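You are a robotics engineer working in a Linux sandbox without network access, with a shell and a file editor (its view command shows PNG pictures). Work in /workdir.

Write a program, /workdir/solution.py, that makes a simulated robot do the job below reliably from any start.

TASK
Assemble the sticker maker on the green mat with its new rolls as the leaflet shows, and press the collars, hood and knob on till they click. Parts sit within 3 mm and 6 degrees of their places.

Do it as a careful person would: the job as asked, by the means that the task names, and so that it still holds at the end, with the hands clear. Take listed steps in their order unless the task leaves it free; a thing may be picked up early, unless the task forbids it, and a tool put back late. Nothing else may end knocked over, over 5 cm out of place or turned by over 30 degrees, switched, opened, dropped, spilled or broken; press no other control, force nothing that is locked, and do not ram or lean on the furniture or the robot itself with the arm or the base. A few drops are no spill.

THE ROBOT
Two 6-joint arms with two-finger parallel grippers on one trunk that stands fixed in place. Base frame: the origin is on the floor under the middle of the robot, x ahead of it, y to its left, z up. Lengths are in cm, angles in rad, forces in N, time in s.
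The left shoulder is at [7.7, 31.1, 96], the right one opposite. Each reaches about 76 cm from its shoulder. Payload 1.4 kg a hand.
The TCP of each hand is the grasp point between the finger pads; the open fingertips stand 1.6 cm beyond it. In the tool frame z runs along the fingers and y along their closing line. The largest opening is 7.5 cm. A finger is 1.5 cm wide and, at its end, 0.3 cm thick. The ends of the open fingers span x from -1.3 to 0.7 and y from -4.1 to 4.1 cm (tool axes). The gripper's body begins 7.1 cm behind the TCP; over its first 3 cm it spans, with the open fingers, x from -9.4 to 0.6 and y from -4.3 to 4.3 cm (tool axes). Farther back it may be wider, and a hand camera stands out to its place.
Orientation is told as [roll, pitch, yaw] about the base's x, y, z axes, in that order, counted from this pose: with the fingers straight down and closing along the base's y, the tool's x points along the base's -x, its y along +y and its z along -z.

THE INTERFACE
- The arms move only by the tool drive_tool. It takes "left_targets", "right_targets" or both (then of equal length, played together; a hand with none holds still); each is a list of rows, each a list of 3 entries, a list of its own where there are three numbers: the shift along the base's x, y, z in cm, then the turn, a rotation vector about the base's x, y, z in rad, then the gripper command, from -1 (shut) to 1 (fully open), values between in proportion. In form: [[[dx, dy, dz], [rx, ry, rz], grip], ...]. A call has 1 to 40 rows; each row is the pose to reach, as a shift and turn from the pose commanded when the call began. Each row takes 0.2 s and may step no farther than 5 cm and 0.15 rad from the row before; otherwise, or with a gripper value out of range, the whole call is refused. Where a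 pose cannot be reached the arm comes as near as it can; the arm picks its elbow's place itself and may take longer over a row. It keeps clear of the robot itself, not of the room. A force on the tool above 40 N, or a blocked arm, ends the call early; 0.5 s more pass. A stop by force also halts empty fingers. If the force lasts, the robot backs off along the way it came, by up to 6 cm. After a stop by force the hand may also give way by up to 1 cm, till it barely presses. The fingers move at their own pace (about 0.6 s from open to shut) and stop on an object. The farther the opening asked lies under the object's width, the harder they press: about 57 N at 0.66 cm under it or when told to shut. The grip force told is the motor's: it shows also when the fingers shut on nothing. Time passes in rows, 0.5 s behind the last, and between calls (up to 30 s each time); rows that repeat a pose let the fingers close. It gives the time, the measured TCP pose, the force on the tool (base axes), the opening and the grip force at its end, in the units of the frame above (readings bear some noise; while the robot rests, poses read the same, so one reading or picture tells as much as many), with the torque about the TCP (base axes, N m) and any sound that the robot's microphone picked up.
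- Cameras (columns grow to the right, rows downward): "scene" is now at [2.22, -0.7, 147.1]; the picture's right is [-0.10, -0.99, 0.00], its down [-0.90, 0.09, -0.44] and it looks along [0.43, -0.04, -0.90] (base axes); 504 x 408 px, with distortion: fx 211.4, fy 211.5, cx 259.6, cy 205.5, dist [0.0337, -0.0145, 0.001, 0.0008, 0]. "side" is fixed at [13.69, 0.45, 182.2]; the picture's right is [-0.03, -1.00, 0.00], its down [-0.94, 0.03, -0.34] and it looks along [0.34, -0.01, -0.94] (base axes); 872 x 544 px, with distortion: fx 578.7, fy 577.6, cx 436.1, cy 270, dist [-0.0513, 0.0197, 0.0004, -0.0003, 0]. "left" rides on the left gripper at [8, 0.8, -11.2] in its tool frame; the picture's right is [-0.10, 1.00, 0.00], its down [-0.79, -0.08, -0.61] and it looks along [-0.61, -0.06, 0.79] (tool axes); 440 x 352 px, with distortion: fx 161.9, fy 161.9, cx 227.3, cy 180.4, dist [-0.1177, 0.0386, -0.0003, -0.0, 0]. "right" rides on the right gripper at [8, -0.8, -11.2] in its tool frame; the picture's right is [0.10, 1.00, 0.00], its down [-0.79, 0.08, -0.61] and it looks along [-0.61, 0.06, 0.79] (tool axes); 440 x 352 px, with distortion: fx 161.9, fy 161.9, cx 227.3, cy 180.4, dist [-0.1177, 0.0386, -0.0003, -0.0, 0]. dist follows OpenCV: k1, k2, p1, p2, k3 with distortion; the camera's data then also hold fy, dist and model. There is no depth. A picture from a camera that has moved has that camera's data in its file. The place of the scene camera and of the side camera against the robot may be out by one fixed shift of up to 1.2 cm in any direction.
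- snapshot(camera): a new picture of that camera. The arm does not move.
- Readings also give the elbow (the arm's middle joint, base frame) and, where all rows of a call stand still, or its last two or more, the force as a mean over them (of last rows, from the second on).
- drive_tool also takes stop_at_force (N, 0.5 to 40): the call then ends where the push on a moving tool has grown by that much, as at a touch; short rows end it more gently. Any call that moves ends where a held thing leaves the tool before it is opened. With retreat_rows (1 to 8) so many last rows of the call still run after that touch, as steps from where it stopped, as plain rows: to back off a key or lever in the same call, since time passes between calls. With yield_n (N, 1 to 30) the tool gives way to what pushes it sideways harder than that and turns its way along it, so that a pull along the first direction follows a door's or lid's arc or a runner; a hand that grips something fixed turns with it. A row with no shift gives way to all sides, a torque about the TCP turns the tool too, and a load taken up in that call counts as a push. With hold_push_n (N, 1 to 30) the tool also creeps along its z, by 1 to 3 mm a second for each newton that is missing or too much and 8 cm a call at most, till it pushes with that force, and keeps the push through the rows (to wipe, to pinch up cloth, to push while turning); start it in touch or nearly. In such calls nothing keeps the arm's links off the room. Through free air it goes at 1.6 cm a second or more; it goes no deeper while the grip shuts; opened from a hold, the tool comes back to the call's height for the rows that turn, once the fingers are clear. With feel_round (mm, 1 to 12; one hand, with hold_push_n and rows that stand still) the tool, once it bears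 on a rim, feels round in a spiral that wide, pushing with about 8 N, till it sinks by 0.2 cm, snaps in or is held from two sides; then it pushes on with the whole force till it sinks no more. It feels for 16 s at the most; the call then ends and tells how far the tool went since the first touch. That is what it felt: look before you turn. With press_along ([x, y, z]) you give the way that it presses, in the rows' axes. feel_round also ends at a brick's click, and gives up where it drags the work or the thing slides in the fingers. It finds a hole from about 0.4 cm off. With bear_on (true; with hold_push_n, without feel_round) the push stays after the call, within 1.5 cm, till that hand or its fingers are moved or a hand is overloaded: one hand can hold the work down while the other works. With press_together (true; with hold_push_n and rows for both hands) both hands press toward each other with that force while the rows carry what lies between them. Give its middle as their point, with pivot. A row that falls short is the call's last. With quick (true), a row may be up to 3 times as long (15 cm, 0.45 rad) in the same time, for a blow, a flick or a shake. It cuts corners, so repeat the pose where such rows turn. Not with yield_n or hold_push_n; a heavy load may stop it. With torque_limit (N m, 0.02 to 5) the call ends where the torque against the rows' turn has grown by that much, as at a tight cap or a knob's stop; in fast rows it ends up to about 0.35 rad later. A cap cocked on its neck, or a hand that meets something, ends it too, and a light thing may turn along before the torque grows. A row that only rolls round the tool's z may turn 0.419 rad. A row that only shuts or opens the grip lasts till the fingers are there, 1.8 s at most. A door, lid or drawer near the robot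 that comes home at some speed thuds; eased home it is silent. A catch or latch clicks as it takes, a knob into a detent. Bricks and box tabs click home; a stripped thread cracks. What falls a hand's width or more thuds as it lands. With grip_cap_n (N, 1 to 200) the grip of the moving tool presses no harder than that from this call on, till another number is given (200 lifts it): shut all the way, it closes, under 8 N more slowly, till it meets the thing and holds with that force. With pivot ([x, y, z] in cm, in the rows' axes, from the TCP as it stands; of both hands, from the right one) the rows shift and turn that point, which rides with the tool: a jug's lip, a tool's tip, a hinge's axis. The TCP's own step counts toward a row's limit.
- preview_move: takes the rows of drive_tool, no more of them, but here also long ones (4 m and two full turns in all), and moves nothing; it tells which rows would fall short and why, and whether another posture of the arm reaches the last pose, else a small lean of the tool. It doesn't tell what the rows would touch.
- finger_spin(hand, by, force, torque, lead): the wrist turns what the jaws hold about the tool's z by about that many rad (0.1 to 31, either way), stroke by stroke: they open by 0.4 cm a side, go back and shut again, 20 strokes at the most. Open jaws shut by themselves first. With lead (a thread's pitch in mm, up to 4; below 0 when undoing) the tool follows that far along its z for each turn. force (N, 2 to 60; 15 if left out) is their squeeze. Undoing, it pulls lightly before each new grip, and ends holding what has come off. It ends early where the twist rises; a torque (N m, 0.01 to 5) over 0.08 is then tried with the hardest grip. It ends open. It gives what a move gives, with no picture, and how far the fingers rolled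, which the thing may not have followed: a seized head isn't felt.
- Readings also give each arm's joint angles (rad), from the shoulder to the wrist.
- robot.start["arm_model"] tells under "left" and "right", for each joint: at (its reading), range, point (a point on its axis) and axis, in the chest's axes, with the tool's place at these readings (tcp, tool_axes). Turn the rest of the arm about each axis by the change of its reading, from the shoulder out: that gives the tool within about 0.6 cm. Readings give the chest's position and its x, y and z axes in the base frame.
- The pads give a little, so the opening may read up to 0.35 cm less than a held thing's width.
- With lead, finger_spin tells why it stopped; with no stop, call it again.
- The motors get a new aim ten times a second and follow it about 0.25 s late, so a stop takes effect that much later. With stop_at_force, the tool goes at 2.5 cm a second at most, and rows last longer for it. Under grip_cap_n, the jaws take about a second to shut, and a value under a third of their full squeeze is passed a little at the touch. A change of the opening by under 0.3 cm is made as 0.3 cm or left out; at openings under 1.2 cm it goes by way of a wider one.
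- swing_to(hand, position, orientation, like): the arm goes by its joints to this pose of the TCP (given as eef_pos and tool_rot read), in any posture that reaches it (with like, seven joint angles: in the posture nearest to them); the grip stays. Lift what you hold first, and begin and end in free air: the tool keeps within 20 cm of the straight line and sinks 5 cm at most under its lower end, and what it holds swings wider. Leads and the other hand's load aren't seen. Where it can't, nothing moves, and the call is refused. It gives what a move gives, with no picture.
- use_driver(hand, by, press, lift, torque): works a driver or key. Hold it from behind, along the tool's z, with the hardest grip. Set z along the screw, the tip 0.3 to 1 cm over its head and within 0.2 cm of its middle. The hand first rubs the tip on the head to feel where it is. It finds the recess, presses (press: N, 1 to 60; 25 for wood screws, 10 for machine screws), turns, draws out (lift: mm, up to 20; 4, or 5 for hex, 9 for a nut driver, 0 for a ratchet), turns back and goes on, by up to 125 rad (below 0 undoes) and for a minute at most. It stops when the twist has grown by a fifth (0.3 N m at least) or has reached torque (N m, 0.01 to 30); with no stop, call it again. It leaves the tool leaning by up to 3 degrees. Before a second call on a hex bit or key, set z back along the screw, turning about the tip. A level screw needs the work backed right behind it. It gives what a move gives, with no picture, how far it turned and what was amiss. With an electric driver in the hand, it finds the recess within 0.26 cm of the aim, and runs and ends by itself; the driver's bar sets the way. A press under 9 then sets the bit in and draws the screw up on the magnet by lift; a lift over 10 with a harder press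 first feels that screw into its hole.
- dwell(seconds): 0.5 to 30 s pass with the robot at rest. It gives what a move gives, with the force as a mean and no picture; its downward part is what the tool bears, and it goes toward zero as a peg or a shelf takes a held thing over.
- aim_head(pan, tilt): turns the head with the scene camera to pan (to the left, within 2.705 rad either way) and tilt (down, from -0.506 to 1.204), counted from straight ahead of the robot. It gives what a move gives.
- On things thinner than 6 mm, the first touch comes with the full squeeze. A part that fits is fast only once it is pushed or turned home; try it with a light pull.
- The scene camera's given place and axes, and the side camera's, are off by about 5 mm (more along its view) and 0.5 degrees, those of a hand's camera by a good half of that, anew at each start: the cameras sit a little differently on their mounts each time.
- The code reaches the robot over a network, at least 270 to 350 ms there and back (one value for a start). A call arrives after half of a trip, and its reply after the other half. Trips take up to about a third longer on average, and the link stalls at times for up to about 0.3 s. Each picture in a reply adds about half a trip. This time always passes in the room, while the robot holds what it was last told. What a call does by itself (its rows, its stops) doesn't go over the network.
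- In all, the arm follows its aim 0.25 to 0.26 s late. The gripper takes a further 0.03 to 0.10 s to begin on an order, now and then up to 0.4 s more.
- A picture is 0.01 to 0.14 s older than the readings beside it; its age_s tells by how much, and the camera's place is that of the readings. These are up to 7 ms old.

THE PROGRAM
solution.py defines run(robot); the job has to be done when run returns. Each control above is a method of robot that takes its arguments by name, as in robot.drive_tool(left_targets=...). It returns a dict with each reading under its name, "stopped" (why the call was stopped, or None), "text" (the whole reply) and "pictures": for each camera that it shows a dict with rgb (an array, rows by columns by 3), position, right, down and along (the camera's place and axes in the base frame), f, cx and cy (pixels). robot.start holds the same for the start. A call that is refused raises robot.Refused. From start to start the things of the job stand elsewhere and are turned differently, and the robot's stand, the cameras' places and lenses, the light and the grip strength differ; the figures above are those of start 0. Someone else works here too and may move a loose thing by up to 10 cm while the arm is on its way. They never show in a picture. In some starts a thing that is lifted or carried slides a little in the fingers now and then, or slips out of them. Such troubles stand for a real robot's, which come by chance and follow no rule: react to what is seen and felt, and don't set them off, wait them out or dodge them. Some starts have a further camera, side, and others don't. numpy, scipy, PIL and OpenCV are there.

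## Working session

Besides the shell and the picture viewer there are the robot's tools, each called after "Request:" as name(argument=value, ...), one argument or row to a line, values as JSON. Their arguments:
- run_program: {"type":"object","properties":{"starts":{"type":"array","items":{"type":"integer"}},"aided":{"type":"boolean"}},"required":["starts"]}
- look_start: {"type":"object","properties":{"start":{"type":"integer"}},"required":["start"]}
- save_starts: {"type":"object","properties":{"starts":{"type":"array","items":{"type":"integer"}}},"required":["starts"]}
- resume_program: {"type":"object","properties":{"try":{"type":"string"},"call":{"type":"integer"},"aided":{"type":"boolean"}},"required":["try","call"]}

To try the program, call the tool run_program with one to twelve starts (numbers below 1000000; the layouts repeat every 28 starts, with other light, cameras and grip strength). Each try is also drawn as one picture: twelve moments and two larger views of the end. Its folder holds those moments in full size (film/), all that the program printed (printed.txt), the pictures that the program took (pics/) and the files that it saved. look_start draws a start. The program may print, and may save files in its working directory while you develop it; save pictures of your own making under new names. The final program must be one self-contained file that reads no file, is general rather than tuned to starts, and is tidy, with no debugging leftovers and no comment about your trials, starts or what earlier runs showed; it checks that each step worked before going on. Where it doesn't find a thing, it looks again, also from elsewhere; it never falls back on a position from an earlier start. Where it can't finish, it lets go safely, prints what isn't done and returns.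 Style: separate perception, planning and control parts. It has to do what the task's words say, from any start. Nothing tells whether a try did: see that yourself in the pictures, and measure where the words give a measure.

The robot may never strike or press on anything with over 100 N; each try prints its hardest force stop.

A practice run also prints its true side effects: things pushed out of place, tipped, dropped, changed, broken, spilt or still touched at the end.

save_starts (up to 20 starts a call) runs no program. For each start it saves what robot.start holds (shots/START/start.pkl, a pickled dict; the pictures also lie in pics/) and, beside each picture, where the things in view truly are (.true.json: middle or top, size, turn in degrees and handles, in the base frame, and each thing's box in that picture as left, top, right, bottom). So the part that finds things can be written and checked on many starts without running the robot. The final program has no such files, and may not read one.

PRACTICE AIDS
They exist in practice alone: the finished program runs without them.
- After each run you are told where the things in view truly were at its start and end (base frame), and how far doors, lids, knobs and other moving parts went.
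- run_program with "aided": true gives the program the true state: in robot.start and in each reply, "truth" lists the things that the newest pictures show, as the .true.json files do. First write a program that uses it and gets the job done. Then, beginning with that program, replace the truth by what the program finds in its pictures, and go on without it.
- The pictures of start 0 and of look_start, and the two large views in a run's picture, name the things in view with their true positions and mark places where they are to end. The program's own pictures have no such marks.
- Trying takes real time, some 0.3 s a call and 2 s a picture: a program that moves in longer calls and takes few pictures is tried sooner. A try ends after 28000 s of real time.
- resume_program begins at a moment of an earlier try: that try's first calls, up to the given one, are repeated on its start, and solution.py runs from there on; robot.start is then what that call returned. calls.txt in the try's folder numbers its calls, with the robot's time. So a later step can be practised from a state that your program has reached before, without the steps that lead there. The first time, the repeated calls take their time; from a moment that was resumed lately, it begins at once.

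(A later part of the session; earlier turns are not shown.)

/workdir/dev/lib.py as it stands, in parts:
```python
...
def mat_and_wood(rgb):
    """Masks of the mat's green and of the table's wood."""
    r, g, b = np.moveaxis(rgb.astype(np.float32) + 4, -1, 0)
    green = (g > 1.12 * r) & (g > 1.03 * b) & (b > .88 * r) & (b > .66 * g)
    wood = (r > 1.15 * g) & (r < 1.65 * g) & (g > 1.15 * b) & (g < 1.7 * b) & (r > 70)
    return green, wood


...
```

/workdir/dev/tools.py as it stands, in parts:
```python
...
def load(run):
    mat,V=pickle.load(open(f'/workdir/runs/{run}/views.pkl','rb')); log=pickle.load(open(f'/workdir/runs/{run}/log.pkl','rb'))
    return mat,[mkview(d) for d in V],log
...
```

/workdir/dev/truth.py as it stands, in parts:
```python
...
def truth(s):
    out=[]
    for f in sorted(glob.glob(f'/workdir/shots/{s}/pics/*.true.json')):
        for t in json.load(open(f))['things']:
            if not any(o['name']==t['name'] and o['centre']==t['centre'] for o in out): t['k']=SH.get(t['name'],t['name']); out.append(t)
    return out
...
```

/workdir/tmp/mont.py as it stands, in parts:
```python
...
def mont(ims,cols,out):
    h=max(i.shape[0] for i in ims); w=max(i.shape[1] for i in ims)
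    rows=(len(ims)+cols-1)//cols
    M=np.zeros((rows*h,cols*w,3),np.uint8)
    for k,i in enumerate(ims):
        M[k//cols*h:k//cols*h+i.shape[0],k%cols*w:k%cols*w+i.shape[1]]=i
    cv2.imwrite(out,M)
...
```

```bash
cd /workdir; cat src/30_shapes.py src/60_arm.py
```

```text
# =============================================================================================
# Perception: the shapes of the parts, and fitting them to edges in the pictures
# =============================================================================================

# Upright solids in a part's own frame, whose origin is the middle of its underside.
# A cylinder or box of no height is only a line on a face, such as the rim of a hole.
Cylinder = namedtuple('Cylinder', 'x y radius low high')
Box = namedtuple('Box', 'x y half_x half_y low high')

PLATE_TOP = 1.
ROLLER_PINS = [Cylinder(1.2, y, .29, PLATE_TOP, 4.23) for y in (1.05, -1.05)]
SPINDLES = [Cylinder(-5.02, y, .6, PLATE_TOP, 4.85) for y in (3.3, -3.3)]
SPINDLE_STUBS = [Cylinder(s.x, s.y, .38, s.high, 5.7) for s in SPINDLES]
SPOOL_PIN = Cylinder(5.5, 3.4, .39, PLATE_TOP, 3.43)
SLOT_BLOCK = Box(5.6, -1.6, 2.1, .56, PLATE_TOP, 2.08)
SLOT = Box(5.6, -1.6, 1.73, .23, 2.08, 2.08)
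RAILS = ([Box(0, y, 7., .16, PLATE_TOP, 1.7) for y in (6.45, -6.45)]
         + [Box(x, 0, .16, 5., PLATE_TOP, 1.7) for x in (8.45, -8.45)])
HOOD_SHELL = Box(0, 0, 9., 7., 0, 5.3)
HOOD_BAR = Box(0, 0, 1.93, .63, 5.3, 7.2)
HOOD_RING = [Cylinder(SPOOL_PIN.x, SPOOL_PIN.y, radius, 5.33, 5.33) for radius in (.81, 1.13)]
HOLDER = Box(0, 0, 2.3, .8, 0, .97)
HOLDER_POSE = flat_pose(-10.5, -6., yaw=np.pi / 2)
SPOOL_FLANGE = Cylinder(0, 0, 2.1, 4.1, 5.)
SPOOL_NECK = Cylinder(0, 0, .69, 5., 5.5)
SPOOL_STUB = Cylinder(0, 0, .39, 5.5, 6.5)


def bored(radius, height, *rims):
    return [Cylinder(0, 0, radius, 0, height)] + [Cylinder(0, 0, r, height, height) for r in rims]


SHAPES = {
    'base': [Box(0, 0, 9., 7., 0, PLATE_TOP), SPOOL_PIN, SLOT_BLOCK, SLOT, *ROLLER_PINS, *SPINDLES,
             *SPINDLE_STUBS, *RAILS],
    'roller': bored(1., 3.8, .3),
    'guide': [Box(0, 0, 1.7, .19, 0, 4.)],
    'spool': [Cylinder(0, 0, 2.1, 0, .3), Cylinder(0, 0, 1.19, .3, 4.1), SPOOL_FLANGE, SPOOL_NECK,
              SPOOL_STUB],
    'adhesive roll': bored(2.5, 3.8, .62),
    'backing roll': bored(2.5, 3.8, .62),
    'collar': bored(1.18, .95, .36),
    'hood': [HOOD_SHELL, HOOD_BAR, *HOOD_RING],
    'knob': bored(1.66, 1.8),
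}


def edge_points(shape, eye, step):
    """Points on a shape's edges and outline as seen from the eye, and the edges' directions."""
    points, directions = [], []

    def add_line(start, end):
        count = int(length(end - start) / step)
        points.append(start + np.outer((np.arange(count) + .5) / max(count, 1), end - start))
        directions.append(np.tile(unit(end - start), (count, 1)))

    for solid in shape:
        foot, rise = np.array([solid.x, solid.y, solid.low]), UP * (solid.high - solid.low)
        if isinstance(solid, Cylinder):
            angles = np.linspace(0, 2 * np.pi, max(8, int(2 * np.pi * solid.radius / step)), endpoint=False)
            spokes = about(2, angles)
            for z in {solid.low, solid.high}:
                points.append(spokes[..., 0] * solid.radius + [solid.x, solid.y, z])
                directions.append(spokes[..., 1])
            sight = eye - foot
            spread = np.arccos(min(solid.radius / max(length(sight[:2]), 1e-6), 1))
            for angle in np.arctan2(sight[1], sight[0]) + np.array([-spread, spread]):
                start = foot + about(2, angle)[:, 0] * solid.radius
                add_line(start, start + rise)
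        else:
            corners = foot + np.array([[1, 1, 0], [1, -1, 0], [-1, -1, 0], [-1, 1, 0]]) * [solid.half_x, solid.half_y, 0]
            for start, end in zip(corners, np.roll(corners, 1, 0)):
                add_line(start, start + rise)
                for z in {0, rise[2]}:
                    add_line(start + UP * z, end + UP * z)
    return np.vstack(points), np.vstack(directions)


def hides(shape, points, eye, inset=.03):
    """Which points lie behind the shape as seen from the eye, all in the shape's frame."""
    far = length(eye - points)
    way = (eye - points) / far[:, None]
    way = np.where(abs(way) < 1e-9, 1e-9, way)
    hidden = np.zeros(len(points), bool)
    for solid in shape:
        if solid.high == solid.low:
            continue
        span = (np.array([solid.low + inset, solid.high - inset]) - points[:, 2:]) / way[:, 2:]
        enter, leave, offset = span.min(1), span.max(1), points[:, :2] - solid[:2]
        if isinstance(solid, Cylinder):
            a, b = (way[:, :2] ** 2).sum(1), (offset * way[:, :2]).sum(1)
            root = b * b - a * ((offset ** 2).sum(1) - (solid.radius - inset) ** 2)
            half = np.sqrt(np.maximum(root, 0))
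            enter = np.maximum(enter, (-b - half) / a)
            leave = np.where(root > 0, np.minimum(leave, (-b + half) / a), -1)
        else:
            for k in (0, 1):
                span = (np.array([-1, 1]) * (solid[2 + k] - inset) - offset[:, k:k + 1]) / way[:, k:k + 1]
                enter, leave = np.maximum(enter, span.min(1)), np.minimum(leave, span.max(1))
        hidden |= (leave > np.maximum(enter, 0)) & (enter < far)
    return hidden


def covered(points, eye, others, inset=-.1):
    """Which points are hidden by any of the other things, given as (shape, pose)."""
    hidden = np.zeros(len(points), bool)
    for shape, frame in others:
        back = inverse(frame)
        hidden |= hides(shape, apply(back, points), apply(back, eye), inset)
    return hidden


Fit = namedtuple('Fit', 'frame support count spread')
ON_MAT = np.array([1., 1., .01, .002, .002, .3])
ANY_POSE = np.array([1., 1., 1., .4, .4, .3])


def fit_edges(shape, frame, views, doubt=ON_MAT, others=(), reaches=(3, 2, 1.5, 1.5), step=.25):
    """Refines a pose so that the shape's edges lie on edges in the views.

    The doubt tells how far the pose may shift and turn. The support is the share of the
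    visible edge points that lie on an edge in the end.
    """
    start, prior = frame, np.diag(1 / np.asarray(doubt) ** 2)
    for reach in reaches:
        jacs, misses, weights = [], [], []
        for view in views:
            eye = apply(inverse(frame), view.eye)
            local, along = edge_points(shape, eye, step)
            world = apply(frame, local)
            uv = view.project(world)
            seen = view.shows(uv) & ((world - view.eye) @ view.frame[:3, 2] > 3)
            seen[seen] = ~hides(shape, local[seen], eye) & ~covered(world[seen], view.eye, others)
            if seen.sum() < 4:
                continue
            world, uv = world[seen], uv[seen]
            tangents = (view.project(world + .02 * along[seen] @ frame[:3, :3].T) - uv) / .02
            normals = unit(tangents)[:, ::-1] * [1, -1]
            offsets, change = profiles(view.rgb.astype(np.float32), uv, normals, reach)
            miss, height = best_peaks(offsets, length(change), np.exp(-.85 * (offsets[1:-1] / reach) ** 2))
            slope = np.array([((view.project(world + .01 * e) - uv) * normals).sum(1) for e in np.eye(3)]).T / .01
            jacs.append(np.c_[slope, np.cross(world - frame[:3, 3], slope)])
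            misses.append(miss)
            weights.append(np.c_[np.clip((height - 3) / 22, 0, 1), np.minimum(length(tangents) * step / 2, 1)])
        if not jacs:
            return Fit(frame, 0., 0, np.asarray(doubt, float))
        jac, miss, (clear, share) = np.vstack(jacs), np.concatenate(misses), np.vstack(weights).T
        twist, gone = np.zeros(6), twist_between(start, frame)
        for scale in (.6, .45, .3, .3, .3):
            left = miss - jac @ twist
            trust = 6 * clear * share / (1 + (left / (scale * reach)) ** 2)
            information = jac.T @ (jac * trust[:, None]) + prior
            twist = np.linalg.solve(information, jac.T @ (trust * miss) - prior @ gone)
        frame = twisted(frame, twist)
    support = np.average(np.sqrt(clear) * np.exp(-(left / .7) ** 2), weights=share)
    return Fit(frame, support, share.sum(), np.sqrt(np.diag(np.linalg.inv(information))))


# =============================================================================================
# Control: one arm
# =============================================================================================

ROW_SHIFT, ROW_TURN, MOST_ROWS = 4.5, .135, 38
JOINT_STIFFNESS = 100 * np.array([80., 80., 80., 10., 10., 10.])  # N cm per rad


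class ArmModel:
    """Learns from the grid how the hand's true pose differs from the pose that is read.

    The state holds joint offsets, sag under gravity, offsets of the tool and of the robot's
    base, and a remainder that fades as the arm moves on.
    """

    LOCAL = np.array([.1] * 3 + [.005] * 3)
    SPREAD = np.r_[[.03] * 6, [5e-4] * 4, [.2] * 3, [.008] * 3, [1.3] * 3, [.01, .01, .015], LOCAL]

    def __init__(self, side, mat):
        self.side, self.from_base = side, inverse(mat)
        self.state, self.covariance = np.zeros(len(self.SPREAD)), np.diag(self.SPREAD ** 2)
        self.last = None

    def nearness(self, read):
        if self.last is None:
            return 0.
        moved = twist_between(self.last, read)
        return np.exp(-(length(moved[:3]) / 15) ** 2 - (length(moved[3:]) / .6) ** 2)

    def features(self, read):
        jac = jacobian(joints_for(read, self.side), self.side)
        jac = np.kron(np.eye(2), self.from_base[:3, :3]) @ jac
        nominal = self.from_base @ read
        world = np.eye(6)
        world[:3, 3:] = np.cross(np.eye(3), nominal[:3, 3]).T
        return np.c_[jac, jac[:, 1:5] * jac[2, 1:5], np.kron(np.eye(2), nominal[:3, :3]), world,
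                     np.eye(6) * self.nearness(read)]

    def true_pose(self, read):
        return twisted(self.from_base @ read, self.features(read) @ self.state)

    def read_pose(self, true):
        read = inverse(self.from_base) @ true
        for _ in range(3):
            read = inverse(self.from_base) @ twisted(self.from_base @ read, twist_between(self.true_pose(read), true))
        return read

    def joints(self, true):
        """Roughly the joint readings for a true pose or a stack of them."""
        offset = pose(rotation(self.state[19:22]), self.state[16:19])
        return joints_for(inverse(offset @ self.from_base) @ true, self.side) - self.state[:6]

    def rough_pose(self, q):
        offset = pose(rotation(self.state[19:22]), self.state[16:19])
        return offset @ self.from_base @ forward(q + self.state[:6], self.side)

    def doubt(self, read):
        rows = self.features(read)[:2]
        return np.sqrt(np.diag(rows @ self.covariance @ rows.T).max() + .2 ** 2)

    def learn(self, read, true, spread):
        fade = np.r_[np.ones(len(self.state) - 6), np.full(6, self.nearness(read))]
        self.state *= fade
        self.covariance *= np.outer(fade, fade)
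        self.covariance[-6:, -6:] += np.diag(self.LOCAL ** 2 * (1.3 - fade[-1] ** 2))
        self.last = read
        rows = self.features(read)
        surprise = twist_between(self.from_base @ read, true) - rows @ self.state
        gain = self.covariance @ rows.T @ np.linalg.inv(rows @ self.covariance @ rows.T + np.diag(spread ** 2))
        self.state += gain @ surprise
        self.covariance -= gain @ rows @ self.covariance


class Arm:
    """Moves one hand to poses given in the mat's frame and takes its pictures."""

    def __init__(self, robot, name):
        self.robot, self.name, self.side = robot, name, SIDES[name]
        self.take(robot.start)
        self.grip = 1.
        self.first_view = View(robot.start['pictures'][name])
        self.told_mount = inverse(self.read) @ self.first_view.told
        self.mount = fit_mount(self.told_mount, [self.first_view], self.width)[0]
        self.model = ArmModel(self.side, np.eye(4))

    def take(self, reply):
        self.reply = reply
        turn = Rotation.from_euler('xyz', reply[self.name + '_tool_rot']).as_matrix()
        self.read = pose(turn @ FINGERS_DOWN, reply[self.name + '_eef_pos'])
        self.width = reply[self.name + '_grip_width']
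        return reply

    @property
    def pose(self):
        return self.model.true_pose(self.read)

    def drive(self, twists, **options):
        """Plays shifts and turns, given along the base's axes from the commanded pose."""
        rows = [[list(map(float, t[:3])), list(map(float, t[3:])), float(self.grip)] for t in twists]
        return self.take(self.robot.drive_tool(**{self.name + '_targets': rows}, **options))

    def follow(self, reads, **options):
        """Goes through read poses that lie close to one another; tells whether it was not stopped."""
        start = self.read
        while len(reads):
            twists = []
            for read in reads[:MOST_ROWS]:
                twists.append(twist_between(start, read))
                if length(twists[-1][3:]) > 2.6:
                    break
            if self.drive(twists, **options)['stopped']:
                return False
            start, reads = reads[len(twists) - 1], reads[len(twists):]
        return True

    def move(self, goal, step=ROW_SHIFT, **options):
        """A straight move."""
        twist = twist_between(self.read, self.model.read_pose(goal))
        count = int(max(length(twist[:3]) / step, length(twist[3:]) / ROW_TURN)) + 1
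        return self.follow([twisted(self.read, twist * (k + 1) / count) for k in range(count)], **options)

    def swing(self, goals):
        """A move by the joints through several poses."""
        reads = [self.read] + [self.model.read_pose(goal) for goal in goals]
        rows = []
        for start, goal in zip(reads[:-1], reads[1:]):
            fine = forward(np.linspace(joints_for(start, self.side), joints_for(goal, self.side), 201), self.side)
            steps = np.maximum(length(np.diff(fine[:, :3, 3], axis=0)) / ROW_SHIFT,
                               length(rotvec(fine[1:, :3, :3] @ inverse(fine[:-1])[:, :3, :3])) / ROW_TURN)
            way = np.r_[0, np.cumsum(steps)]
            rows += list(fine[np.searchsorted(way, np.linspace(0, way[-1], int(way[-1] * 1.05) + 2)[1:] - 1e-9)])
        return self.follow(rows)

    def lead_for(self, force, point):
        """How far the command must lead the hand for a pure force at a point, as the joints give."""
        q, to_base = joints_for(self.read, self.side), self.model.from_base[:3, :3].T
        wrench = np.r_[to_base @ force, to_base @ np.cross(point - self.pose[:3, 3], force)]
        return twist_between(self.read, forward(q + jacobian(q, self.side).T @ wrench / JOINT_STIFFNESS, self.side))

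    def set_opening(self, opening, **options):
        self.grip = float(np.clip(2 * opening / FULL_OPENING - 1, -1, 1))
        return self.drive([np.zeros(6)], **options)

    def look(self):
        """A picture whose camera pose comes from the grid where enough of it is in view."""
        view = View(self.robot.snapshot(camera=self.name)['pictures'][self.name])
        self.read = view.told @ inverse(self.told_mount)
        view.block_hand(self.mount, self.width)
        view.frame = self.pose @ self.mount
        found = register_on_grid(view, self.model.doubt(self.read))
        if found and found[1] > 4:
            spread = found[0].spread
            spread = np.r_[np.full(3, .02 + length(spread[:3])), np.full(3, .001 + length(spread[3:]))]
            self.model.learn(self.read, found[0].frame @ inverse(self.mount), spread)
            view.frame, view.on_grid = found[0].frame, True
        view.found = found
        return view
```

```bash
cd /workdir/dev; cat build.py spy.py tools.py truth.py r_survey.py r_common.py r_t5.py; python truth.py
```

```text
import glob,sys,os
def text(upto=None):
    return ''.join(open(f).read() for f in sorted(glob.glob('/workdir/src/[0-9]*.py')))
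if __name__=='__main__':
    t=text(); open('/workdir/dev/lib.py','w').write(t)
    if len(sys.argv)>1 and sys.argv[1]=='final': open('/workdir/solution.py','w').write(t.rstrip()+'\n')
    elif len(sys.argv)>1: open('/workdir/solution.py','w').write(t+'\n'+open('/workdir/dev/spy.py').read()+'\n'+open(sys.argv[1]).read())
    print(len(t.split('\n')),'lines')
import pickle
np.set_printoptions(precision=2,suppress=True,linewidth=170)
class Spy:
    def __init__(s,robot):
        s.r=robot; s.start=robot.start; s.Refused=robot.Refused; s.log=[('start',{},robot.start)]; s.truth=robot.start.get('truth')
    def __getattr__(s,n):
        def f(**k):
            r=getattr(s.r,n)(**k); s.log.append((n,k,r))
            if r.get('truth'): s.truth=r['truth']
            return r
        return f
    def save(s): pickle.dump(s.log,open('log.pkl','wb'))
import pickle,glob,sys,os,time
sys.path.insert(0,'/workdir/tmp'); sys.path.insert(0,'/workdir/dev')
from lib import *
from mont import mont
np.set_printoptions(precision=2,suppress=True,linewidth=170)
KIND={'sticker maker base':'base','adhesive roll':'adhesive roll','pinch roller':'roller','backing paper roll':'backing roll','take-up spool':'spool','exit guide':'guide','retaining collar':'collar','clear hood':'hood','winding knob':'knob'}
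def mkview(d):
    v=View.__new__(View); v.__dict__.update(d); return v
def load(run):
    mat,V=pickle.load(open(f'/workdir/runs/{run}/views.pkl','rb')); log=pickle.load(open(f'/workdir/runs/{run}/log.pkl','rb'))
    return mat,[mkview(d) for d in V],log
def alltruth(log):
    out=[]
    for n,k,r in log[::-1]:
        for t in r.get('truth') or []:
            if not any(o['name']==t['name'] and (length(np.array(o['centre'])-t['centre'])<1 or KIND.get(t['name']) not in('roller','collar')) for o in out): out.append(t)
    return out
def draw(v,things,ctr,s=5,half=45,step=.12,col=(255,255,0)):
    c=np.round(v.project(np.array(ctr,float))).astype(int)-half
    im=cv2.warpAffine(np.ascontiguousarray(v.rgb[...,::-1]),np.array([[s,0,-c[0]*s],[0,s,-c[1]*s]],float),(2*half*s,2*half*s),flags=cv2.INTER_CUBIC)
    for shape,M in things:
        eye=apply(inverse(M),v.eye); P,_=edge_points(shape,eye,step); P=P[~hides(shape,P,eye)]
        for p in (v.project(apply(M,P))-c)*s:
            if abs(p).max()<5000: cv2.circle(im,tuple(np.round(p).astype(int)),0,col,1)
    return im
RUNS=['010_start1','010_start9']+['011_start%d'%s for s in (0,4,5,12,13,14,15,17,18,20,25,27)]
def truth_mat(log,mat):
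    m=[t for t in alltruth(log) if 'board' in t['name']]
    return flat_pose(*m[0]['centre'],np.radians(m[0]['yaw']+90)) if m else flat_pose(55,-2,74.9)
def truth_things(log,mat):
    Mt=truth_mat(log,mat); out=[]
    for t in alltruth(log):
        if t['name'] in KIND: out.append((KIND[t['name']],apply(inverse(Mt),t['centre']),np.radians(t['yaw'])-yaw_of(Mt),t['tilt']))
    return out
import json,glob,numpy as np
SH={'sticker maker base':'base','adhesive roll':'orange','pinch roller':'roller','backing paper roll':'blue','take-up spool':'spool','exit guide':'guide','retaining collar':'collar','clear hood':'hood','winding knob':'knob','green project board':'mat'}
def truth(s):
    out=[]
    for f in sorted(glob.glob(f'/workdir/shots/{s}/pics/*.true.json')):
        for t in json.load(open(f))['things']:
            if not any(o['name']==t['name'] and o['centre']==t['centre'] for o in out): t['k']=SH.get(t['name'],t['name']); out.append(t)
    return out
if __name__=='__main__':
    for s in range(28):
        T=sorted(truth(s),key=lambda t:t['k'])
        print(s,' '.join('%s(%d,%d%s%s)'%(t['k'][:2] if t['k'] not in('roller','collar') else t['k'][:3],t['centre'][0],t['centre'][1],' y%d'%t['yaw'] if t['k'] in('base','hood') else '',' t%d'%t['tilt'] if t['tilt'] else '') for t in T if t['k']!='guide'))
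def viewpoint(arm,target,yaw,dist):
    d=unit(np.array([-.3,0,1.]))
    for pitch in np.radians(np.arange(0,50,4)):
        R=tool_turn(yaw,pitch); dd=dist
        while True:
            M=pose(R,np.array(target)-R@(arm.mount[:3,3]+d*dd))
            if M[2,3]>13: break
            dd+=1
        if joint_margin(arm.model.joints(M))>.1: return M
def run(robot):
    robot=Spy(robot); arms=[Arm(robot,h) for h in SIDES]
    park=lambda a: a.model.from_base@pose(tool_turn(0),[24,47*a.side,98])
    for a in arms: a.swing([park(a)])
    sc=View(robot.snapshot(camera='scene')['pictures']['scene']); mat,g=find_mat(sc); V=[]
    for a in arms: a.model=ArmModel(a.side,mat)
    for a in arms:
        s=a.side
        for t,yaw in (((-7,27),0),((9,27),0),((0,32),1.2),((0,14),-1.2),((10,6),-.4),((-8,4),-.4),((-2,-2),-1.5)):
            M=viewpoint(a,[t[0],t[1]*s,0],yaw*s,26)
            if M is None: print('none',t); continue
            ok=a.swing([M]); pred=a.pose; v=a.look(); v.arm=a.name; v.read=a.read; v.mount=a.mount; V.append(v)
            if not v.on_grid or not ok or "reach" in a.reply["text"]: print(a.name,t,ok,v.found and v.found[1])
        a.swing([park(a)])
    robot.save(); pickle.dump((mat,[v.__dict__|{'found':None} for v in V]),open('views.pkl','wb'))
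KIND={'sticker maker base':'base','adhesive roll':'adhesive roll','pinch roller':'roller','backing paper roll':'backing roll','take-up spool':'spool','exit guide':'guide','retaining collar':'collar','clear hood':'hood','winding knob':'knob'}
rad=np.radians
def viewpoint(arm,target,yaw,dist):
    d=unit(np.array([-.3,0,1.]))
    for pitch in np.radians(np.arange(0,50,4)):
        R=tool_turn(yaw,pitch); dd=dist
        while True:
            M=pose(R,np.array(target)-R@(arm.mount[:3,3]+d*dd))
            if M[2,3]>13: break
            dd+=1
        if joint_margin(arm.model.joints(M))>.1: return M
class B: pass
def park(a): a.swing([a.model.from_base@pose(tool_turn(0),[24,47*a.side,98])])
def begin(robot,matxy):
    S=B(); S.robot=robot=Spy(robot); S.arms=arms=[Arm(robot,h) for h in SIDES]; S.V=[]
    for a in arms: park(a)
    r=robot.snapshot(camera='scene'); S.mat=flat_pose(*matxy); S.things={}
    for a in arms:
        a.model=ArmModel(a.side,S.mat); s=a.side; V=[]
        for t,yaw in (((-7,27),0),((0,14),-1.2),((10,6),-.4),((-8,4),-.4)):
            a.swing([viewpoint(a,[t[0],t[1]*s,0],yaw*s,26)]); V.append(a.look())
        a.mount=fit_mount(a.told_mount,V,a.width)[0]; S.V+=V
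        park(a)
    for t in r['truth']:
        k=KIND.get(t['name'])
        if k:
            p=apply(inverse(S.mat),t['centre']); M=flat_pose(p[0],p[1],0,rad(t['yaw']))
            S.things.setdefault(k,[]).append(fit_edges(SHAPES[k],M,S.V).frame)
    return S
def err(a,goal): t=twist_between(a.pose,goal); return np.r_[t[:3]*10,np.degrees(t[3:])]
def say(a,tag): r=a.reply; print(tag,'p',a.pose[:3,3],'F',r[a.name+'_wrist_force'],'w',a.width,r['stopped'] or '',[l for l in r['text'].split('\n') if not l.startswith(('left','right','chest','head','time','truth'))])
def settle(a,goal,tol=.08,n=5,tag=''):
    for i in range(n):
        t=twist_between(a.pose,goal)
        if length(t[:3])<tol and length(t[3:])<.01: break
        a.move(goal); print('  ',tag,i,err(a,goal))
def pick(S,a,kind,M,G,width):
    a.set_opening(min(width+1.8,7.5)); up=shifted(M@G,UP*4.5)
    a.swing([shifted(up,UP*6)]); a.move(up); v=a.look(); f=fit_edges(SHAPES[kind],M,[v]); print('pick',kind,v.on_grid,twist_between(M,f.frame),f.support); M=f.frame
    a.move(shifted(M@G,UP*.8)); a.look(); settle(a,M@G,.15,3,'down'); a.look(); print('  seen',err(a,M@G))
    a.set_opening(0); say(a,'shut'); v=a.look(); f=fit_edges(SHAPES[kind],M,[v],doubt=[.3,.3,.02,.01,.01,.1]); print('  moved',twist_between(M,f.frame),f.support)
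    H=inverse(v.frame@inverse(a.mount))@f.frame; print('  hand',twist_between(inverse(G),H))
    a.move(shifted(a.pose,UP*9)); return H
def inhand(a,v,kind,H):
    tool=v.frame@inverse(a.mount); f=fit_edges(SHAPES[kind],tool@H,[v],doubt=[.1,.1,.1,.03,.03,.03]); t=twist_between(tool@H,f.frame)
    print('  inhand',t[:3]*10,np.degrees(t[3:]),'%.2f'%f.support,f.spread)
def truth(S,name): print('  truth',[(apply(inverse(S.mat),t['centre']),t['tilt'],t['yaw']) for t in S.robot.truth if name in t['name']])
e6=np.eye(6)
def state(a,H,seat): P=a.pose@H; t=twist_between(seat,P); return np.r_[t[:3]*10,np.degrees(t[3:])].round(1)
def hover(a,goal,n=5):
    for i in range(n):
        t=twist_between(a.pose,goal)
        if length(t[:2])<.06 and abs(t[2])<.15 and length(t[3:])<.008: break
        a.move(goal)
def wiggle(amp,depth,n=12):
    return [np.r_[amp*np.sin(np.pi*(k+1)/n)**.5*np.cos(k*1.05),amp*np.sin(np.pi*(k+1)/n)**.5*np.sin(k*1.05),-depth-.2*k/n,0,0,0] if k<n-1 else -e6[2]*(depth+.2) for k in range(n)]
def trials(S,a,kind,H,seat,entry,n,amp=.5,depth=.4):
    goal=shifted(seat,UP*(entry+.35))@inverse(H)
    a.swing([shifted(a.pose,UP*max(0,15-a.pose[2,3])),shifted(goal,UP*5)]); a.move(shifted(goal,UP*1)); v=a.look(); inhand(a,v,kind,H)
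    f=fit_edges(SHAPES['base'],S.base,[v],others=[(SHAPES[kind],a.pose@H)]); print('  base',twist_between(S.base,f.frame)*10,'%.2f'%f.support)
    seat=f.frame@inverse(S.base)@seat; S.base=f.frame; goal=shifted(seat,UP*(entry+.35))@inverse(H); mouth=shifted(seat,UP*entry)
    for i in range(n+6):
        hover(a,goal); a.look(); hover(a,goal,2); s0=state(a,H,mouth); gap=s0[2]/10
        a.drive([-e6[2]*(gap+depth)*k/3 for k in (1,2,3)]); s1=state(a,H,mouth)
        a.drive(wiggle(amp,0)); s2=state(a,H,mouth); print('  ',s0,'|',s1[:3],'|',s2[:3])
        if i>=n-1 and s2[2]<-2.5: break
        a.move(shifted(goal,UP*1.3)); a.move(shifted(goal,UP*.5))
    g=seat@inverse(H); d=(a.pose@H)[2,3]-seat[2,3]
    a.drive([-e6[2]*(d+.1)*k/6 for k in range(1,7)]); v=a.look(); print('  down',state(a,H,seat),a.reply['sound'] if 'sound' in a.reply else '',a.reply[a.name+'_wrist_force']); inhand(a,v,kind,H)
    return seat
def press(S,a,kind,H,seat,forces):
    last=np.zeros(6); pt=(a.pose@H)[:3,3]; L=[a.lead_for(-UP*F,pt) for F in forces]
    for F,t in zip(forces,L):
        a.drive([(t-last)*k for k in (.33,.66,1,1,1)]); last=t; say(a,'  press %d'%F); print('     ',state(a,H,seat),a.reply[a.name+'_mean force'])
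    a.drive([-last*k for k in (.25,.5,.75,1)]); v=a.look(); print('  eased',state(a,H,seat),a.reply[a.name+'_wrist_force']); inhand(a,v,kind,H)
def leave(S,a,name):
    a.set_opening(a.width+1.2); a.move(shifted(a.pose,UP*8)); a.look(); truth(S,name)
def grasp(yaw,pitch,h,deep=.6,M=np.eye(4)): R=tool_turn(rad(yaw),rad(pitch)); return inverse(M)@pose(R,apply(M,UP*h)-R[:,2]*deep)
def run(robot):
    two=[t for t in robot.start['truth'] if 'base' in t['name']][0]['centre'][1]<0
    S=begin(robot,(39.3,-4.9,74.9) if two else (40,3,74.9))
    try: (go if two else mv)(S,*S.arms)
    finally: S.robot.save()
def mv(S,a,b):
    M=S.things['base'][0]; R=tool_turn(rad(-90),0); G=inverse(M)@pose(R,apply(M,[1.2,0,2.2])-R[:,2]*1.)
    H=pick(S,a,'base',M,G,2.7); say(a,'lifted'); a.drive([np.zeros(6)]*5); print(a.reply['left_mean force']); v=a.look(); inhand(a,v,'base',H); truth(S,'base')
    goal=flat_pose(-2.2,.7,0,rad(-90))@inverse(H); a.move(shifted(goal,UP*1)); v=a.look(); inhand(a,v,'base',H); a.move(shifted(goal,-UP*.2)); leave(S,a,'base')
def go(S,a,b):
    S.base=S.things['base'][0]
    def at(p,z): return flat_pose(*apply(S.base,[p.x,p.y,z]))
    M=flat_pose(*S.things['spool'][0][:2,3]); H=pick(S,b,'spool',M,grasp(25,22,4.55),4.2)
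    seat=trials(S,b,'spool',H,at(SPOOL_PIN,1),2.5,1); leave(S,b,'spool')
    M=S.things['hood'][0]; H=pick(S,b,'hood',M,grasp(90,0,6.3,.9,M),4)
    b.drive([np.zeros(6)]*5); print(b.reply['right_mean force'])
    b.move(shifted(b.pose,UP*2)); v=b.look(); inhand(b,v,'hood',H)
    seat=trials(S,b,'hood',H,shifted(S.base,UP),.7,4); press(S,b,'hood',H,seat,[4,8,12,16,20,25,30]); leave(S,b,'hood')
    M=flat_pose(*S.things['knob'][0][:2,3]); H=pick(S,b,'knob',M,grasp(25,8,1.1,.9),3.4)
    b.move(shifted(b.pose,UP*4))
    seat=trials(S,b,'knob',H,at(SPOOL_PIN,6.5),1.,3); press(S,b,'knob',H,seat,[4,8,12,16,20,25,30]); leave(S,b,'knob'); park(b)
0 ba(62,-4 y-16) bl(47,11) col(38,25 t32) col(39,14) ho(61,-24 y-90) kn(41,-18) or(55,19) rol(39,-4) rol(68,18) sp(47,27)
1 ba(43,3 y-90) bl(56,12 t19) col(32,-7) col(50,35) ho(47,-16 y17) kn(23,8 t28) ma(40,3) or(54,25) rol(34,28) rol(41,16) sp(47,16)
2 ba(42,-4 y-90) bl(27,23) col(36,23) col(52,0) ho(43,-28 y0) kn(29,-28) ma(39,-4) or(56,10 t18) rol(45,13) rol(38,18) sp(54,-6) st(72,-10)
3 ba(54,5 y166) bl(50,31) col(29,-9) col(61,21 t37) ho(51,-19 y-90) kn(40,-11) ma(45,3) or(32,20) rol(31,-2) rol(60,28) sp(34,-22)
4 ba(53,-7 y-90) bl(65,15) col(34,22) col(39,20) ho(59,-31 y-78) kn(35,-30) ma(50,-7) or(67,22 t16) rol(30,-2 t90) rol(46,24) sp(71,-7 t90)
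5 ba(48,0 y25) bl(30,26) col(53,28) col(34,16) ho(43,-20 y-167) kn(28,-13) ma(39,-1) or(38,22) rol(57,16 t90) rol(47,33 t90) sp(23,6) st(73,-3)
6 ba(56,6 y177) bl(34,34) col(47,40) col(51,26) ho(54,-16 y-108) kn(38,15) ma(49,8) or(67,25 t19) rol(61,18) rol(52,17) sp(34,24)
7 ba(48,-1 y-89) bl(55,24) col(29,5) col(58,19) ho(52,-25 y95) kn(33,-24) ma(44,-1) or(28,22) rol(36,25) rol(59,6) sp(29,11)
8 ba(55,4 y-121) bl(32,9) col(37,16) col(34,24) ho(50,-19 y-91) kn(34,-11) ma(44,3) or(56,27) rol(38,22) rol(38,29) sp(33,-21)
9 ba(58,6 y-92) bl(51,23) col(43,16) col(42,30) ho(62,-18 y-138) kn(71,3 t22) ma(54,6) or(59,34) rol(41,21) rol(49,31) sp(43,7)
10 ba(58,-8 y100) bl(56,24) col(59,15) col(43,14) ho(57,-33 y115) kn(36,-30) ma(49,-8) or(45,24) rol(39,23) rol(50,16) sp(37,3)
11 ba(43,4 y-90) bl(24,33) col(32,24) col(34,18) ho(46,-17 y-90) kn(33,-7) ma(40,4) or(55,31) rol(35,36) rol(42,29) sp(25,-8)
12 ba(43,-2 y-90) bl(44,11) col(29,2) col(49,27) ho(44,-22 y6) kn(23,7 t29) ma(40,-2) or(30,21) rol(36,12) rol(25,-3) sp(54,4)
13 ba(54,-1 y110) bl(46,15) col(60,19) col(51,21) ho(49,-28 y80) kn(28,-18 t25) ma(45,-2) or(43,32 t18) rol(54,26) rol(31,-12) sp(29,14)
14 ba(47,-14 y-89) bl(53,8) col(52,17) col(32,-15) ho(53,-32 y-9) kn(28,-28) ma(43,-14) or(45,15) rol(33,-12) rol(38,16) sp(28,-21)
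15 ba(48,3 y-91) bl(62,1 t18) col(28,14 t31) col(34,14) ho(56,-18 y-100) kn(35,-23) ma(45,3) or(62,26 t19) rol(63,11 t90) rol(38,13) sp(34,29)
16 ba(48,-12 y-90) bl(62,6 t15) col(39,14) col(42,18) ho(51,-37 y-143) kn(29,-23) ma(45,-12) or(48,8) rol(58,-2) rol(55,10) sp(29,-36)
17 ba(42,0 y93) bl(45,29) col(56,32 t46) col(39,21) ho(44,-21 y-107) kn(24,-16) ma(40,3) or(30,13) rol(21,3 t90) rol(24,10) sp(61,22 t89) st(71,-5)
18 ba(53,3 y-90) bl(55,17) col(66,24 t44) col(36,28) ho(55,-22 y113) kn(33,9 t29) ma(50,3) or(58,28) rol(53,25) rol(41,14) sp(57,41 t89)
19 ba(61,-3 y34) bl(43,24) col(49,25) col(56,14) ho(57,-27 y-15) kn(39,-10) or(62,29 t18) rol(38,7) rol(66,20) sp(56,20)
20 ba(46,-1 y60) bl(55,19) col(30,25) col(23,8 t44) ho(46,-24 y-90) kn(29,-16) ma(40,-2) or(47,26) rol(36,-19) rol(31,11) sp(38,21) st(71,9)
21 ba(55,4 y-40) bl(58,19) col(53,27) col(39,28) ho(56,-19 y-90) kn(39,15) ma(50,3) or(64,33) rol(38,33) rol(36,24) sp(46,32)
22 ba(53,-12 y-91) bl(62,1) col(61,18) col(35,3) ho(55,-34 y-91) kn(40,-40) ma(50,-12) or(66,11) rol(40,-13) rol(38,-1) sp(46,17)
23 ba(53,-1 y-92) bl(58,20) col(42,9) col(34,23 t31) ho(51,-28 y-107) kn(41,-13) ma(49,-1) or(44,21) rol(52,12) rol(63,5) sp(45,31)
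24 ba(48,7 y-88) bl(46,41 t15) col(39,-10) col(55,33) ho(51,-15 y-88) kn(33,-6) ma(45,7) or(55,26) rol(39,18) rol(37,36) sp(30,34)
25 ba(65,-3 y83) bl(59,11) col(42,14) col(46,-12) ho(51,-26 y-99) kn(39,-4) ma(55,-2) or(62,27) rol(36,21 t90) rol(53,26) sp(44,25)
26 ba(48,-3 y-88) bl(61,15 t19) col(54,12) col(46,19) ho(53,-26 y-7) kn(60,-11) ma(44,-3) or(46,26) rol(32,1) rol(62,21 t90) sp(29,-5)
27 ba(52,3 y-1 t1) bl(38,25) col(55,33) col(25,25) ho(45,-23 y94) kn(23,-14 t24) ma(40,3) or(57,20 t18) rol(30,30) rol(43,21) sp(47,14)
```

View /workdir/start0/pics/000_scene.png

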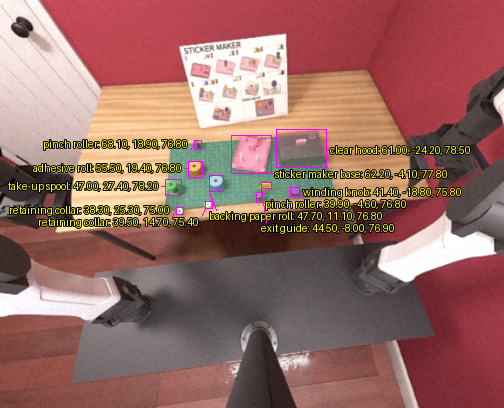

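View /workdir/start0/pics/000_side.png

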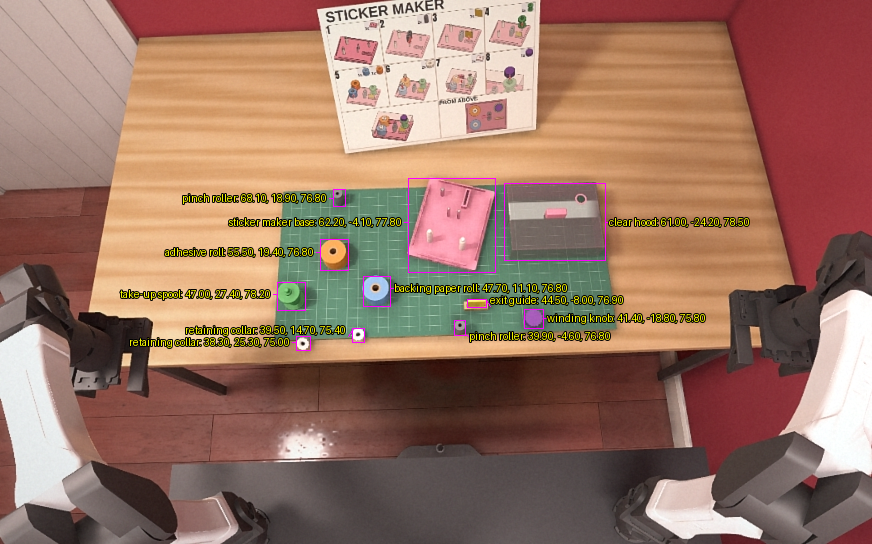

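```bash
cd /workdir/dev; python - <<'E'
from truth import *
T=truth(4)
for t in T: print({k:v for k,v in t.items() if k not in('box',)})
print()
for s in range(28):
    T=truth(s); m=[t for t in T if t['k']=='mat']; l=[t for t in T if t['name'].startswith('st') and t['k']!='base' or 'leaf' in t['name']]
    g=[t for t in T if t['k']=='guide']
    print(s,[(t['name'],t['centre'],t['yaw'],t['tilt'],t.get('size')) for t in l][:1],m and m[0]['centre'],g and (g[0]['centre'],g[0]['yaw']))
E
```

```text
{'name': 'sticker maker base', 'centre': [53.5, -7.0, 77.8], 'size': [17.9, 13.9, 5.8], 'yaw': -90.0, 'tilt': 0, 'foot_top_z': [74.9, 80.6], 'k': 'base'}
{'name': 'adhesive roll', 'centre': [67.4, 22.6, 76.5], 'size': [5.0, 5.0, 3.8], 'yaw': 106.0, 'tilt': 16, 'foot_top_z': [73.8, 79.2], 'k': 'orange'}
{'name': 'pinch roller', 'centre': [30.9, -2.7, 75.0], 'size': [2.0, 1.9, 3.8], 'yaw': 90.0, 'tilt': 90, 'foot_top_z': [73.7, 76.2], 'k': 'roller'}
{'name': 'backing paper roll', 'centre': [65.5, 15.0, 76.8], 'size': [5.0, 5.0, 3.8], 'yaw': 177.0, 'tilt': 0, 'foot_top_z': [74.9, 78.7], 'k': 'blue'}
{'name': 'pinch roller', 'centre': [46.4, 24.5, 76.8], 'size': [2.0, 1.9, 3.8], 'yaw': -47.0, 'tilt': 0, 'foot_top_z': [74.9, 78.7], 'k': 'roller'}
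{'name': 'take-up spool', 'centre': [71.0, -7.9, 76.1], 'size': [4.2, 4.2, 6.6], 'yaw': -88.0, 'tilt': 90, 'foot_top_z': [73.1, 79.0], 'k': 'spool'}
{'name': 'exit guide', 'centre': [39.5, -13.0, 76.9], 'size': [3.4, 0.4, 4.0], 'yaw': -90.0, 'tilt': 0, 'foot_top_z': [74.9, 78.9], 'k': 'guide'}
{'name': 'retaining collar', 'centre': [34.3, 22.0, 75.4], 'size': [2.4, 2.4, 1.0], 'yaw': 85.0, 'tilt': 0, 'foot_top_z': [74.9, 75.8], 'k': 'collar'}
{'name': 'retaining collar', 'centre': [39.7, 20.8, 75.4], 'size': [2.4, 2.4, 1.0], 'yaw': -105.0, 'tilt': 0, 'foot_top_z': [74.9, 75.8], 'k': 'collar'}
{'name': 'clear hood', 'centre': [59.8, -31.4, 78.5], 'size': [18.0, 14.0, 7.3], 'yaw': -78.0, 'tilt': 0, 'foot_top_z': [74.9, 82.2], 'k': 'hood'}
{'name': 'winding knob', 'centre': [35.4, -30.8, 75.8], 'size': [3.4, 3.4, 1.8], 'yaw': 160.0, 'tilt': 0, 'foot_top_z': [74.9, 76.7], 'k': 'knob'}
{'name': 'green project board', 'centre': [50.0, -7.0, 74.9], 'size': [66.0, 32.0, 1.9], 'yaw': -90.0, 'tilt': 0, 'foot_top_z': [74.0, 75.9], 'k': 'mat'}

0 [] [] ([44.5, -8.0, 76.9], -90.0)
1 [] [40.0, 3.0, 74.9] ([29.5, -3.0, 76.9], -90.0)
2 [('sticker maker leaflet', [72.0, -10.7, 87.3], -88.0, 0, [42.0, 19.3, 26.5])] [39.3, -4.9, 74.9] ([28.7, -10.8, 76.9], -90.0)
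3 [] [45.0, 3.0, 74.9] ([34.5, -3.0, 76.9], -90.0)
4 [] [50.0, -7.0, 74.9] ([39.5, -13.0, 76.9], -90.0)
5 [('sticker maker leaflet', [73.7, -3.3, 87.3], -88.0, 0, [42.0, 19.3, 26.5])] [39.3, -1.8, 74.9] ([28.9, -7.9, 76.9], -89.0)
6 [] [49.8, 8.1, 74.9] ([39.1, 2.3, 76.9], -91.0)
7 [] [44.9, -1.6, 74.9] ([34.5, -7.8, 76.9], -89.0)
8 [] [44.9, 3.0, 74.9] ([34.3, -2.8, 76.9], -91.0)
9 [] [54.7, 6.3, 74.9] ([44.0, 0.7, 76.9], -92.0)
10 [] [49.8, -8.3, 74.9] ([39.4, -14.3, 76.9], -90.0)
11 [] [40.2, 4.6, 74.9] ([29.8, -1.5, 76.9], -90.0)
12 [] [40.0, -2.0, 74.9] ([29.5, -8.0, 76.9], -90.0)
13 [] [45.0, -2.0, 74.9] ([34.5, -8.0, 76.9], -90.0)
14 [] [43.8, -14.1, 74.9] ([33.4, -20.3, 76.9], -89.0)
15 [] [45.2, 3.5, 74.9] ([34.5, -2.2, 76.9], -91.0)
16 [] [45.0, -12.0, 74.9] ([34.5, -18.0, 76.9], -90.0)
17 [('sticker maker leaflet', [71.5, -5.2, 87.3], -89.0, 0, [42.0, 19.3, 26.5])] [40.0, 3.0, 74.9] ([29.5, -3.0, 76.9], -90.0)
18 [] [50.0, 3.0, 74.9] ([39.5, -3.0, 76.9], -90.0)
19 [] [] ([43.3, -10.9, 76.9], -90.0)
20 [('sticker maker leaflet', [71.4, 9.1, 87.3], -88.0, 0, [42.0, 19.3, 26.5])] [40.0, -2.0, 74.9] ([29.5, -8.0, 76.9], -90.0)
21 [] [50.0, 3.0, 74.9] ([39.5, -3.0, 76.9], -90.0)
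22 [] [50.2, -12.6, 74.9] ([39.6, -18.3, 76.9], -91.0)
23 [] [49.7, -1.7, 74.9] ([39.0, -7.2, 76.9], -92.0)
24 [] [45.0, 7.0, 74.9] ([34.7, 0.6, 76.9], -88.0)
25 [] [55.1, -2.9, 74.9] ([44.5, -8.7, 76.9], -91.0)
26 [] [44.9, -3.6, 74.9] ([34.6, -10.0, 76.9], -88.0)
27 [] [40.0, 3.0, 74.9] ([29.5, -3.0, 76.9], -90.0)
```

```bash
cd /workdir; ls shots/4/pics shots/9/pics; cat tmp/mont.py; python - <<'E'
import sys; sys.path.insert(0,'tmp')
import cv2,numpy as np
ims=[]
for s in range(28):
    im=cv2.imread(f'shots/{s}/pics/000_scene.png'); im=im[10:270,90:430].copy(); cv2.putText(im,str(s),(4,20),0,.7,(0,255,255),2); ims.append(im)
for k in (0,1):
    a=ims[k*14:k*14+14]+[ims[0]*0]
    cv2.imwrite(f'tmp/sc{k}.png',np.vstack([np.hstack(a[i:i+5]) for i in range(0,15,5)]))
E
```

```text
shots/4/pics:
000_left.json
000_left.png
000_left.true.json
000_right.json
000_right.png
000_right.true.json
000_scene.json
000_scene.png
000_scene.true.json
000_side.json
000_side.png
000_side.true.json

shots/9/pics:
000_left.json
000_left.png
000_left.true.json
000_right.json
000_right.png
000_right.true.json
000_scene.json
000_scene.png
000_scene.true.json
000_side.json
000_side.png
000_side.true.json
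import sys,cv2,numpy as np
def mont(ims,cols,out):
    h=max(i.shape[0] for i in ims); w=max(i.shape[1] for i in ims)
    rows=(len(ims)+cols-1)//cols
    M=np.zeros((rows*h,cols*w,3),np.uint8)
    for k,i in enumerate(ims):
        M[k//cols*h:k//cols*h+i.shape[0],k%cols*w:k%cols*w+i.shape[1]]=i
    cv2.imwrite(out,M)
if __name__=='__main__':
    out=sys.argv[1]; cols=int(sys.argv[2]); s=float(sys.argv[3])
    ims=[]
    for p in sys.argv[4:]:
        i=cv2.resize(cv2.imread(p),None,fx=s,fy=s,interpolation=cv2.INTER_CUBIC if s>1 else cv2.INTER_AREA)
        cv2.putText(i,p[-28:],(3,12),0,0.4,(0,255,255),1); ims.append(i)
    mont(ims,cols,out)
```

View /workdir/tmp/sc0.png

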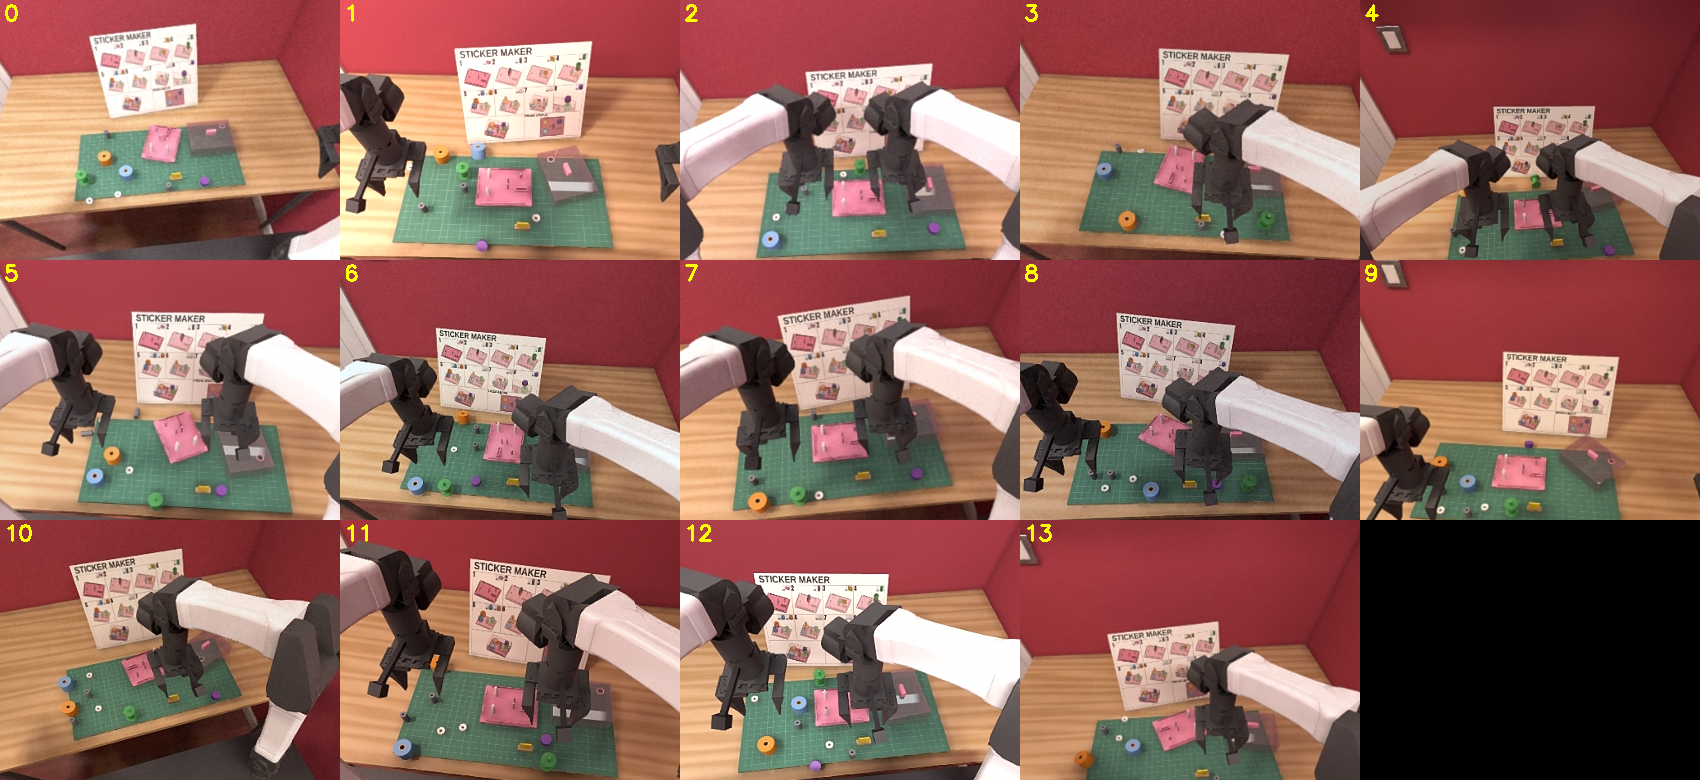

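```bash
cd /workdir/dev; python - <<'E'
from tools import *
# look at lying parts and colour labels
NEUTRAL=np.array([.33,.17])
def labels(v):
    rgb=cv2.GaussianBlur(v.rgb,(0,0),.6).astype(np.float32)
    green=mat_and_wood(cv2.medianBlur(v.rgb,3))[0]&~v.blocked
    L=np.log(rgb+10)-np.log(np.median(v.rgb[green],0)+10)
    u,w,b=L[...,0]-L[...,1]-.33,L[...,2]-L[...,1]-.17,L.mean(2)
    h=np.degrees(np.arctan2(w,u))%360; s=np.hypot(u,w)
    out=np.zeros(v.rgb.shape,np.uint8)
    for (lo,hi,m),c in (((0,30,.3),(180,100,255)),((38,70,.35),(200,0,150)),((110,165,.17),(255,150,0)),((215,245,.5),(0,220,0)),((291,315,.6),(0,120,255)),((265,290,.6),(0,255,255))):
        out[(h>lo)&(h<hi)&(s>m)]=c
    out[(s<.17)&(b>.45)]=255; out[(s<.17)&(b<.35)]=110; out[v.blocked]=30
    return out
ims=[]
for run,k in (('011_start4',4),('011_start17',1),('011_start25',11),('011_start5',3),('011_start27',12),('010_start9',4)):
    mat,V,log=load(run); v=V[k]; ims+=[v.rgb[...,::-1],labels(v)]
mont(ims,4,'/workdir/tmp/a.png')
E
```

```text
(no output)
```

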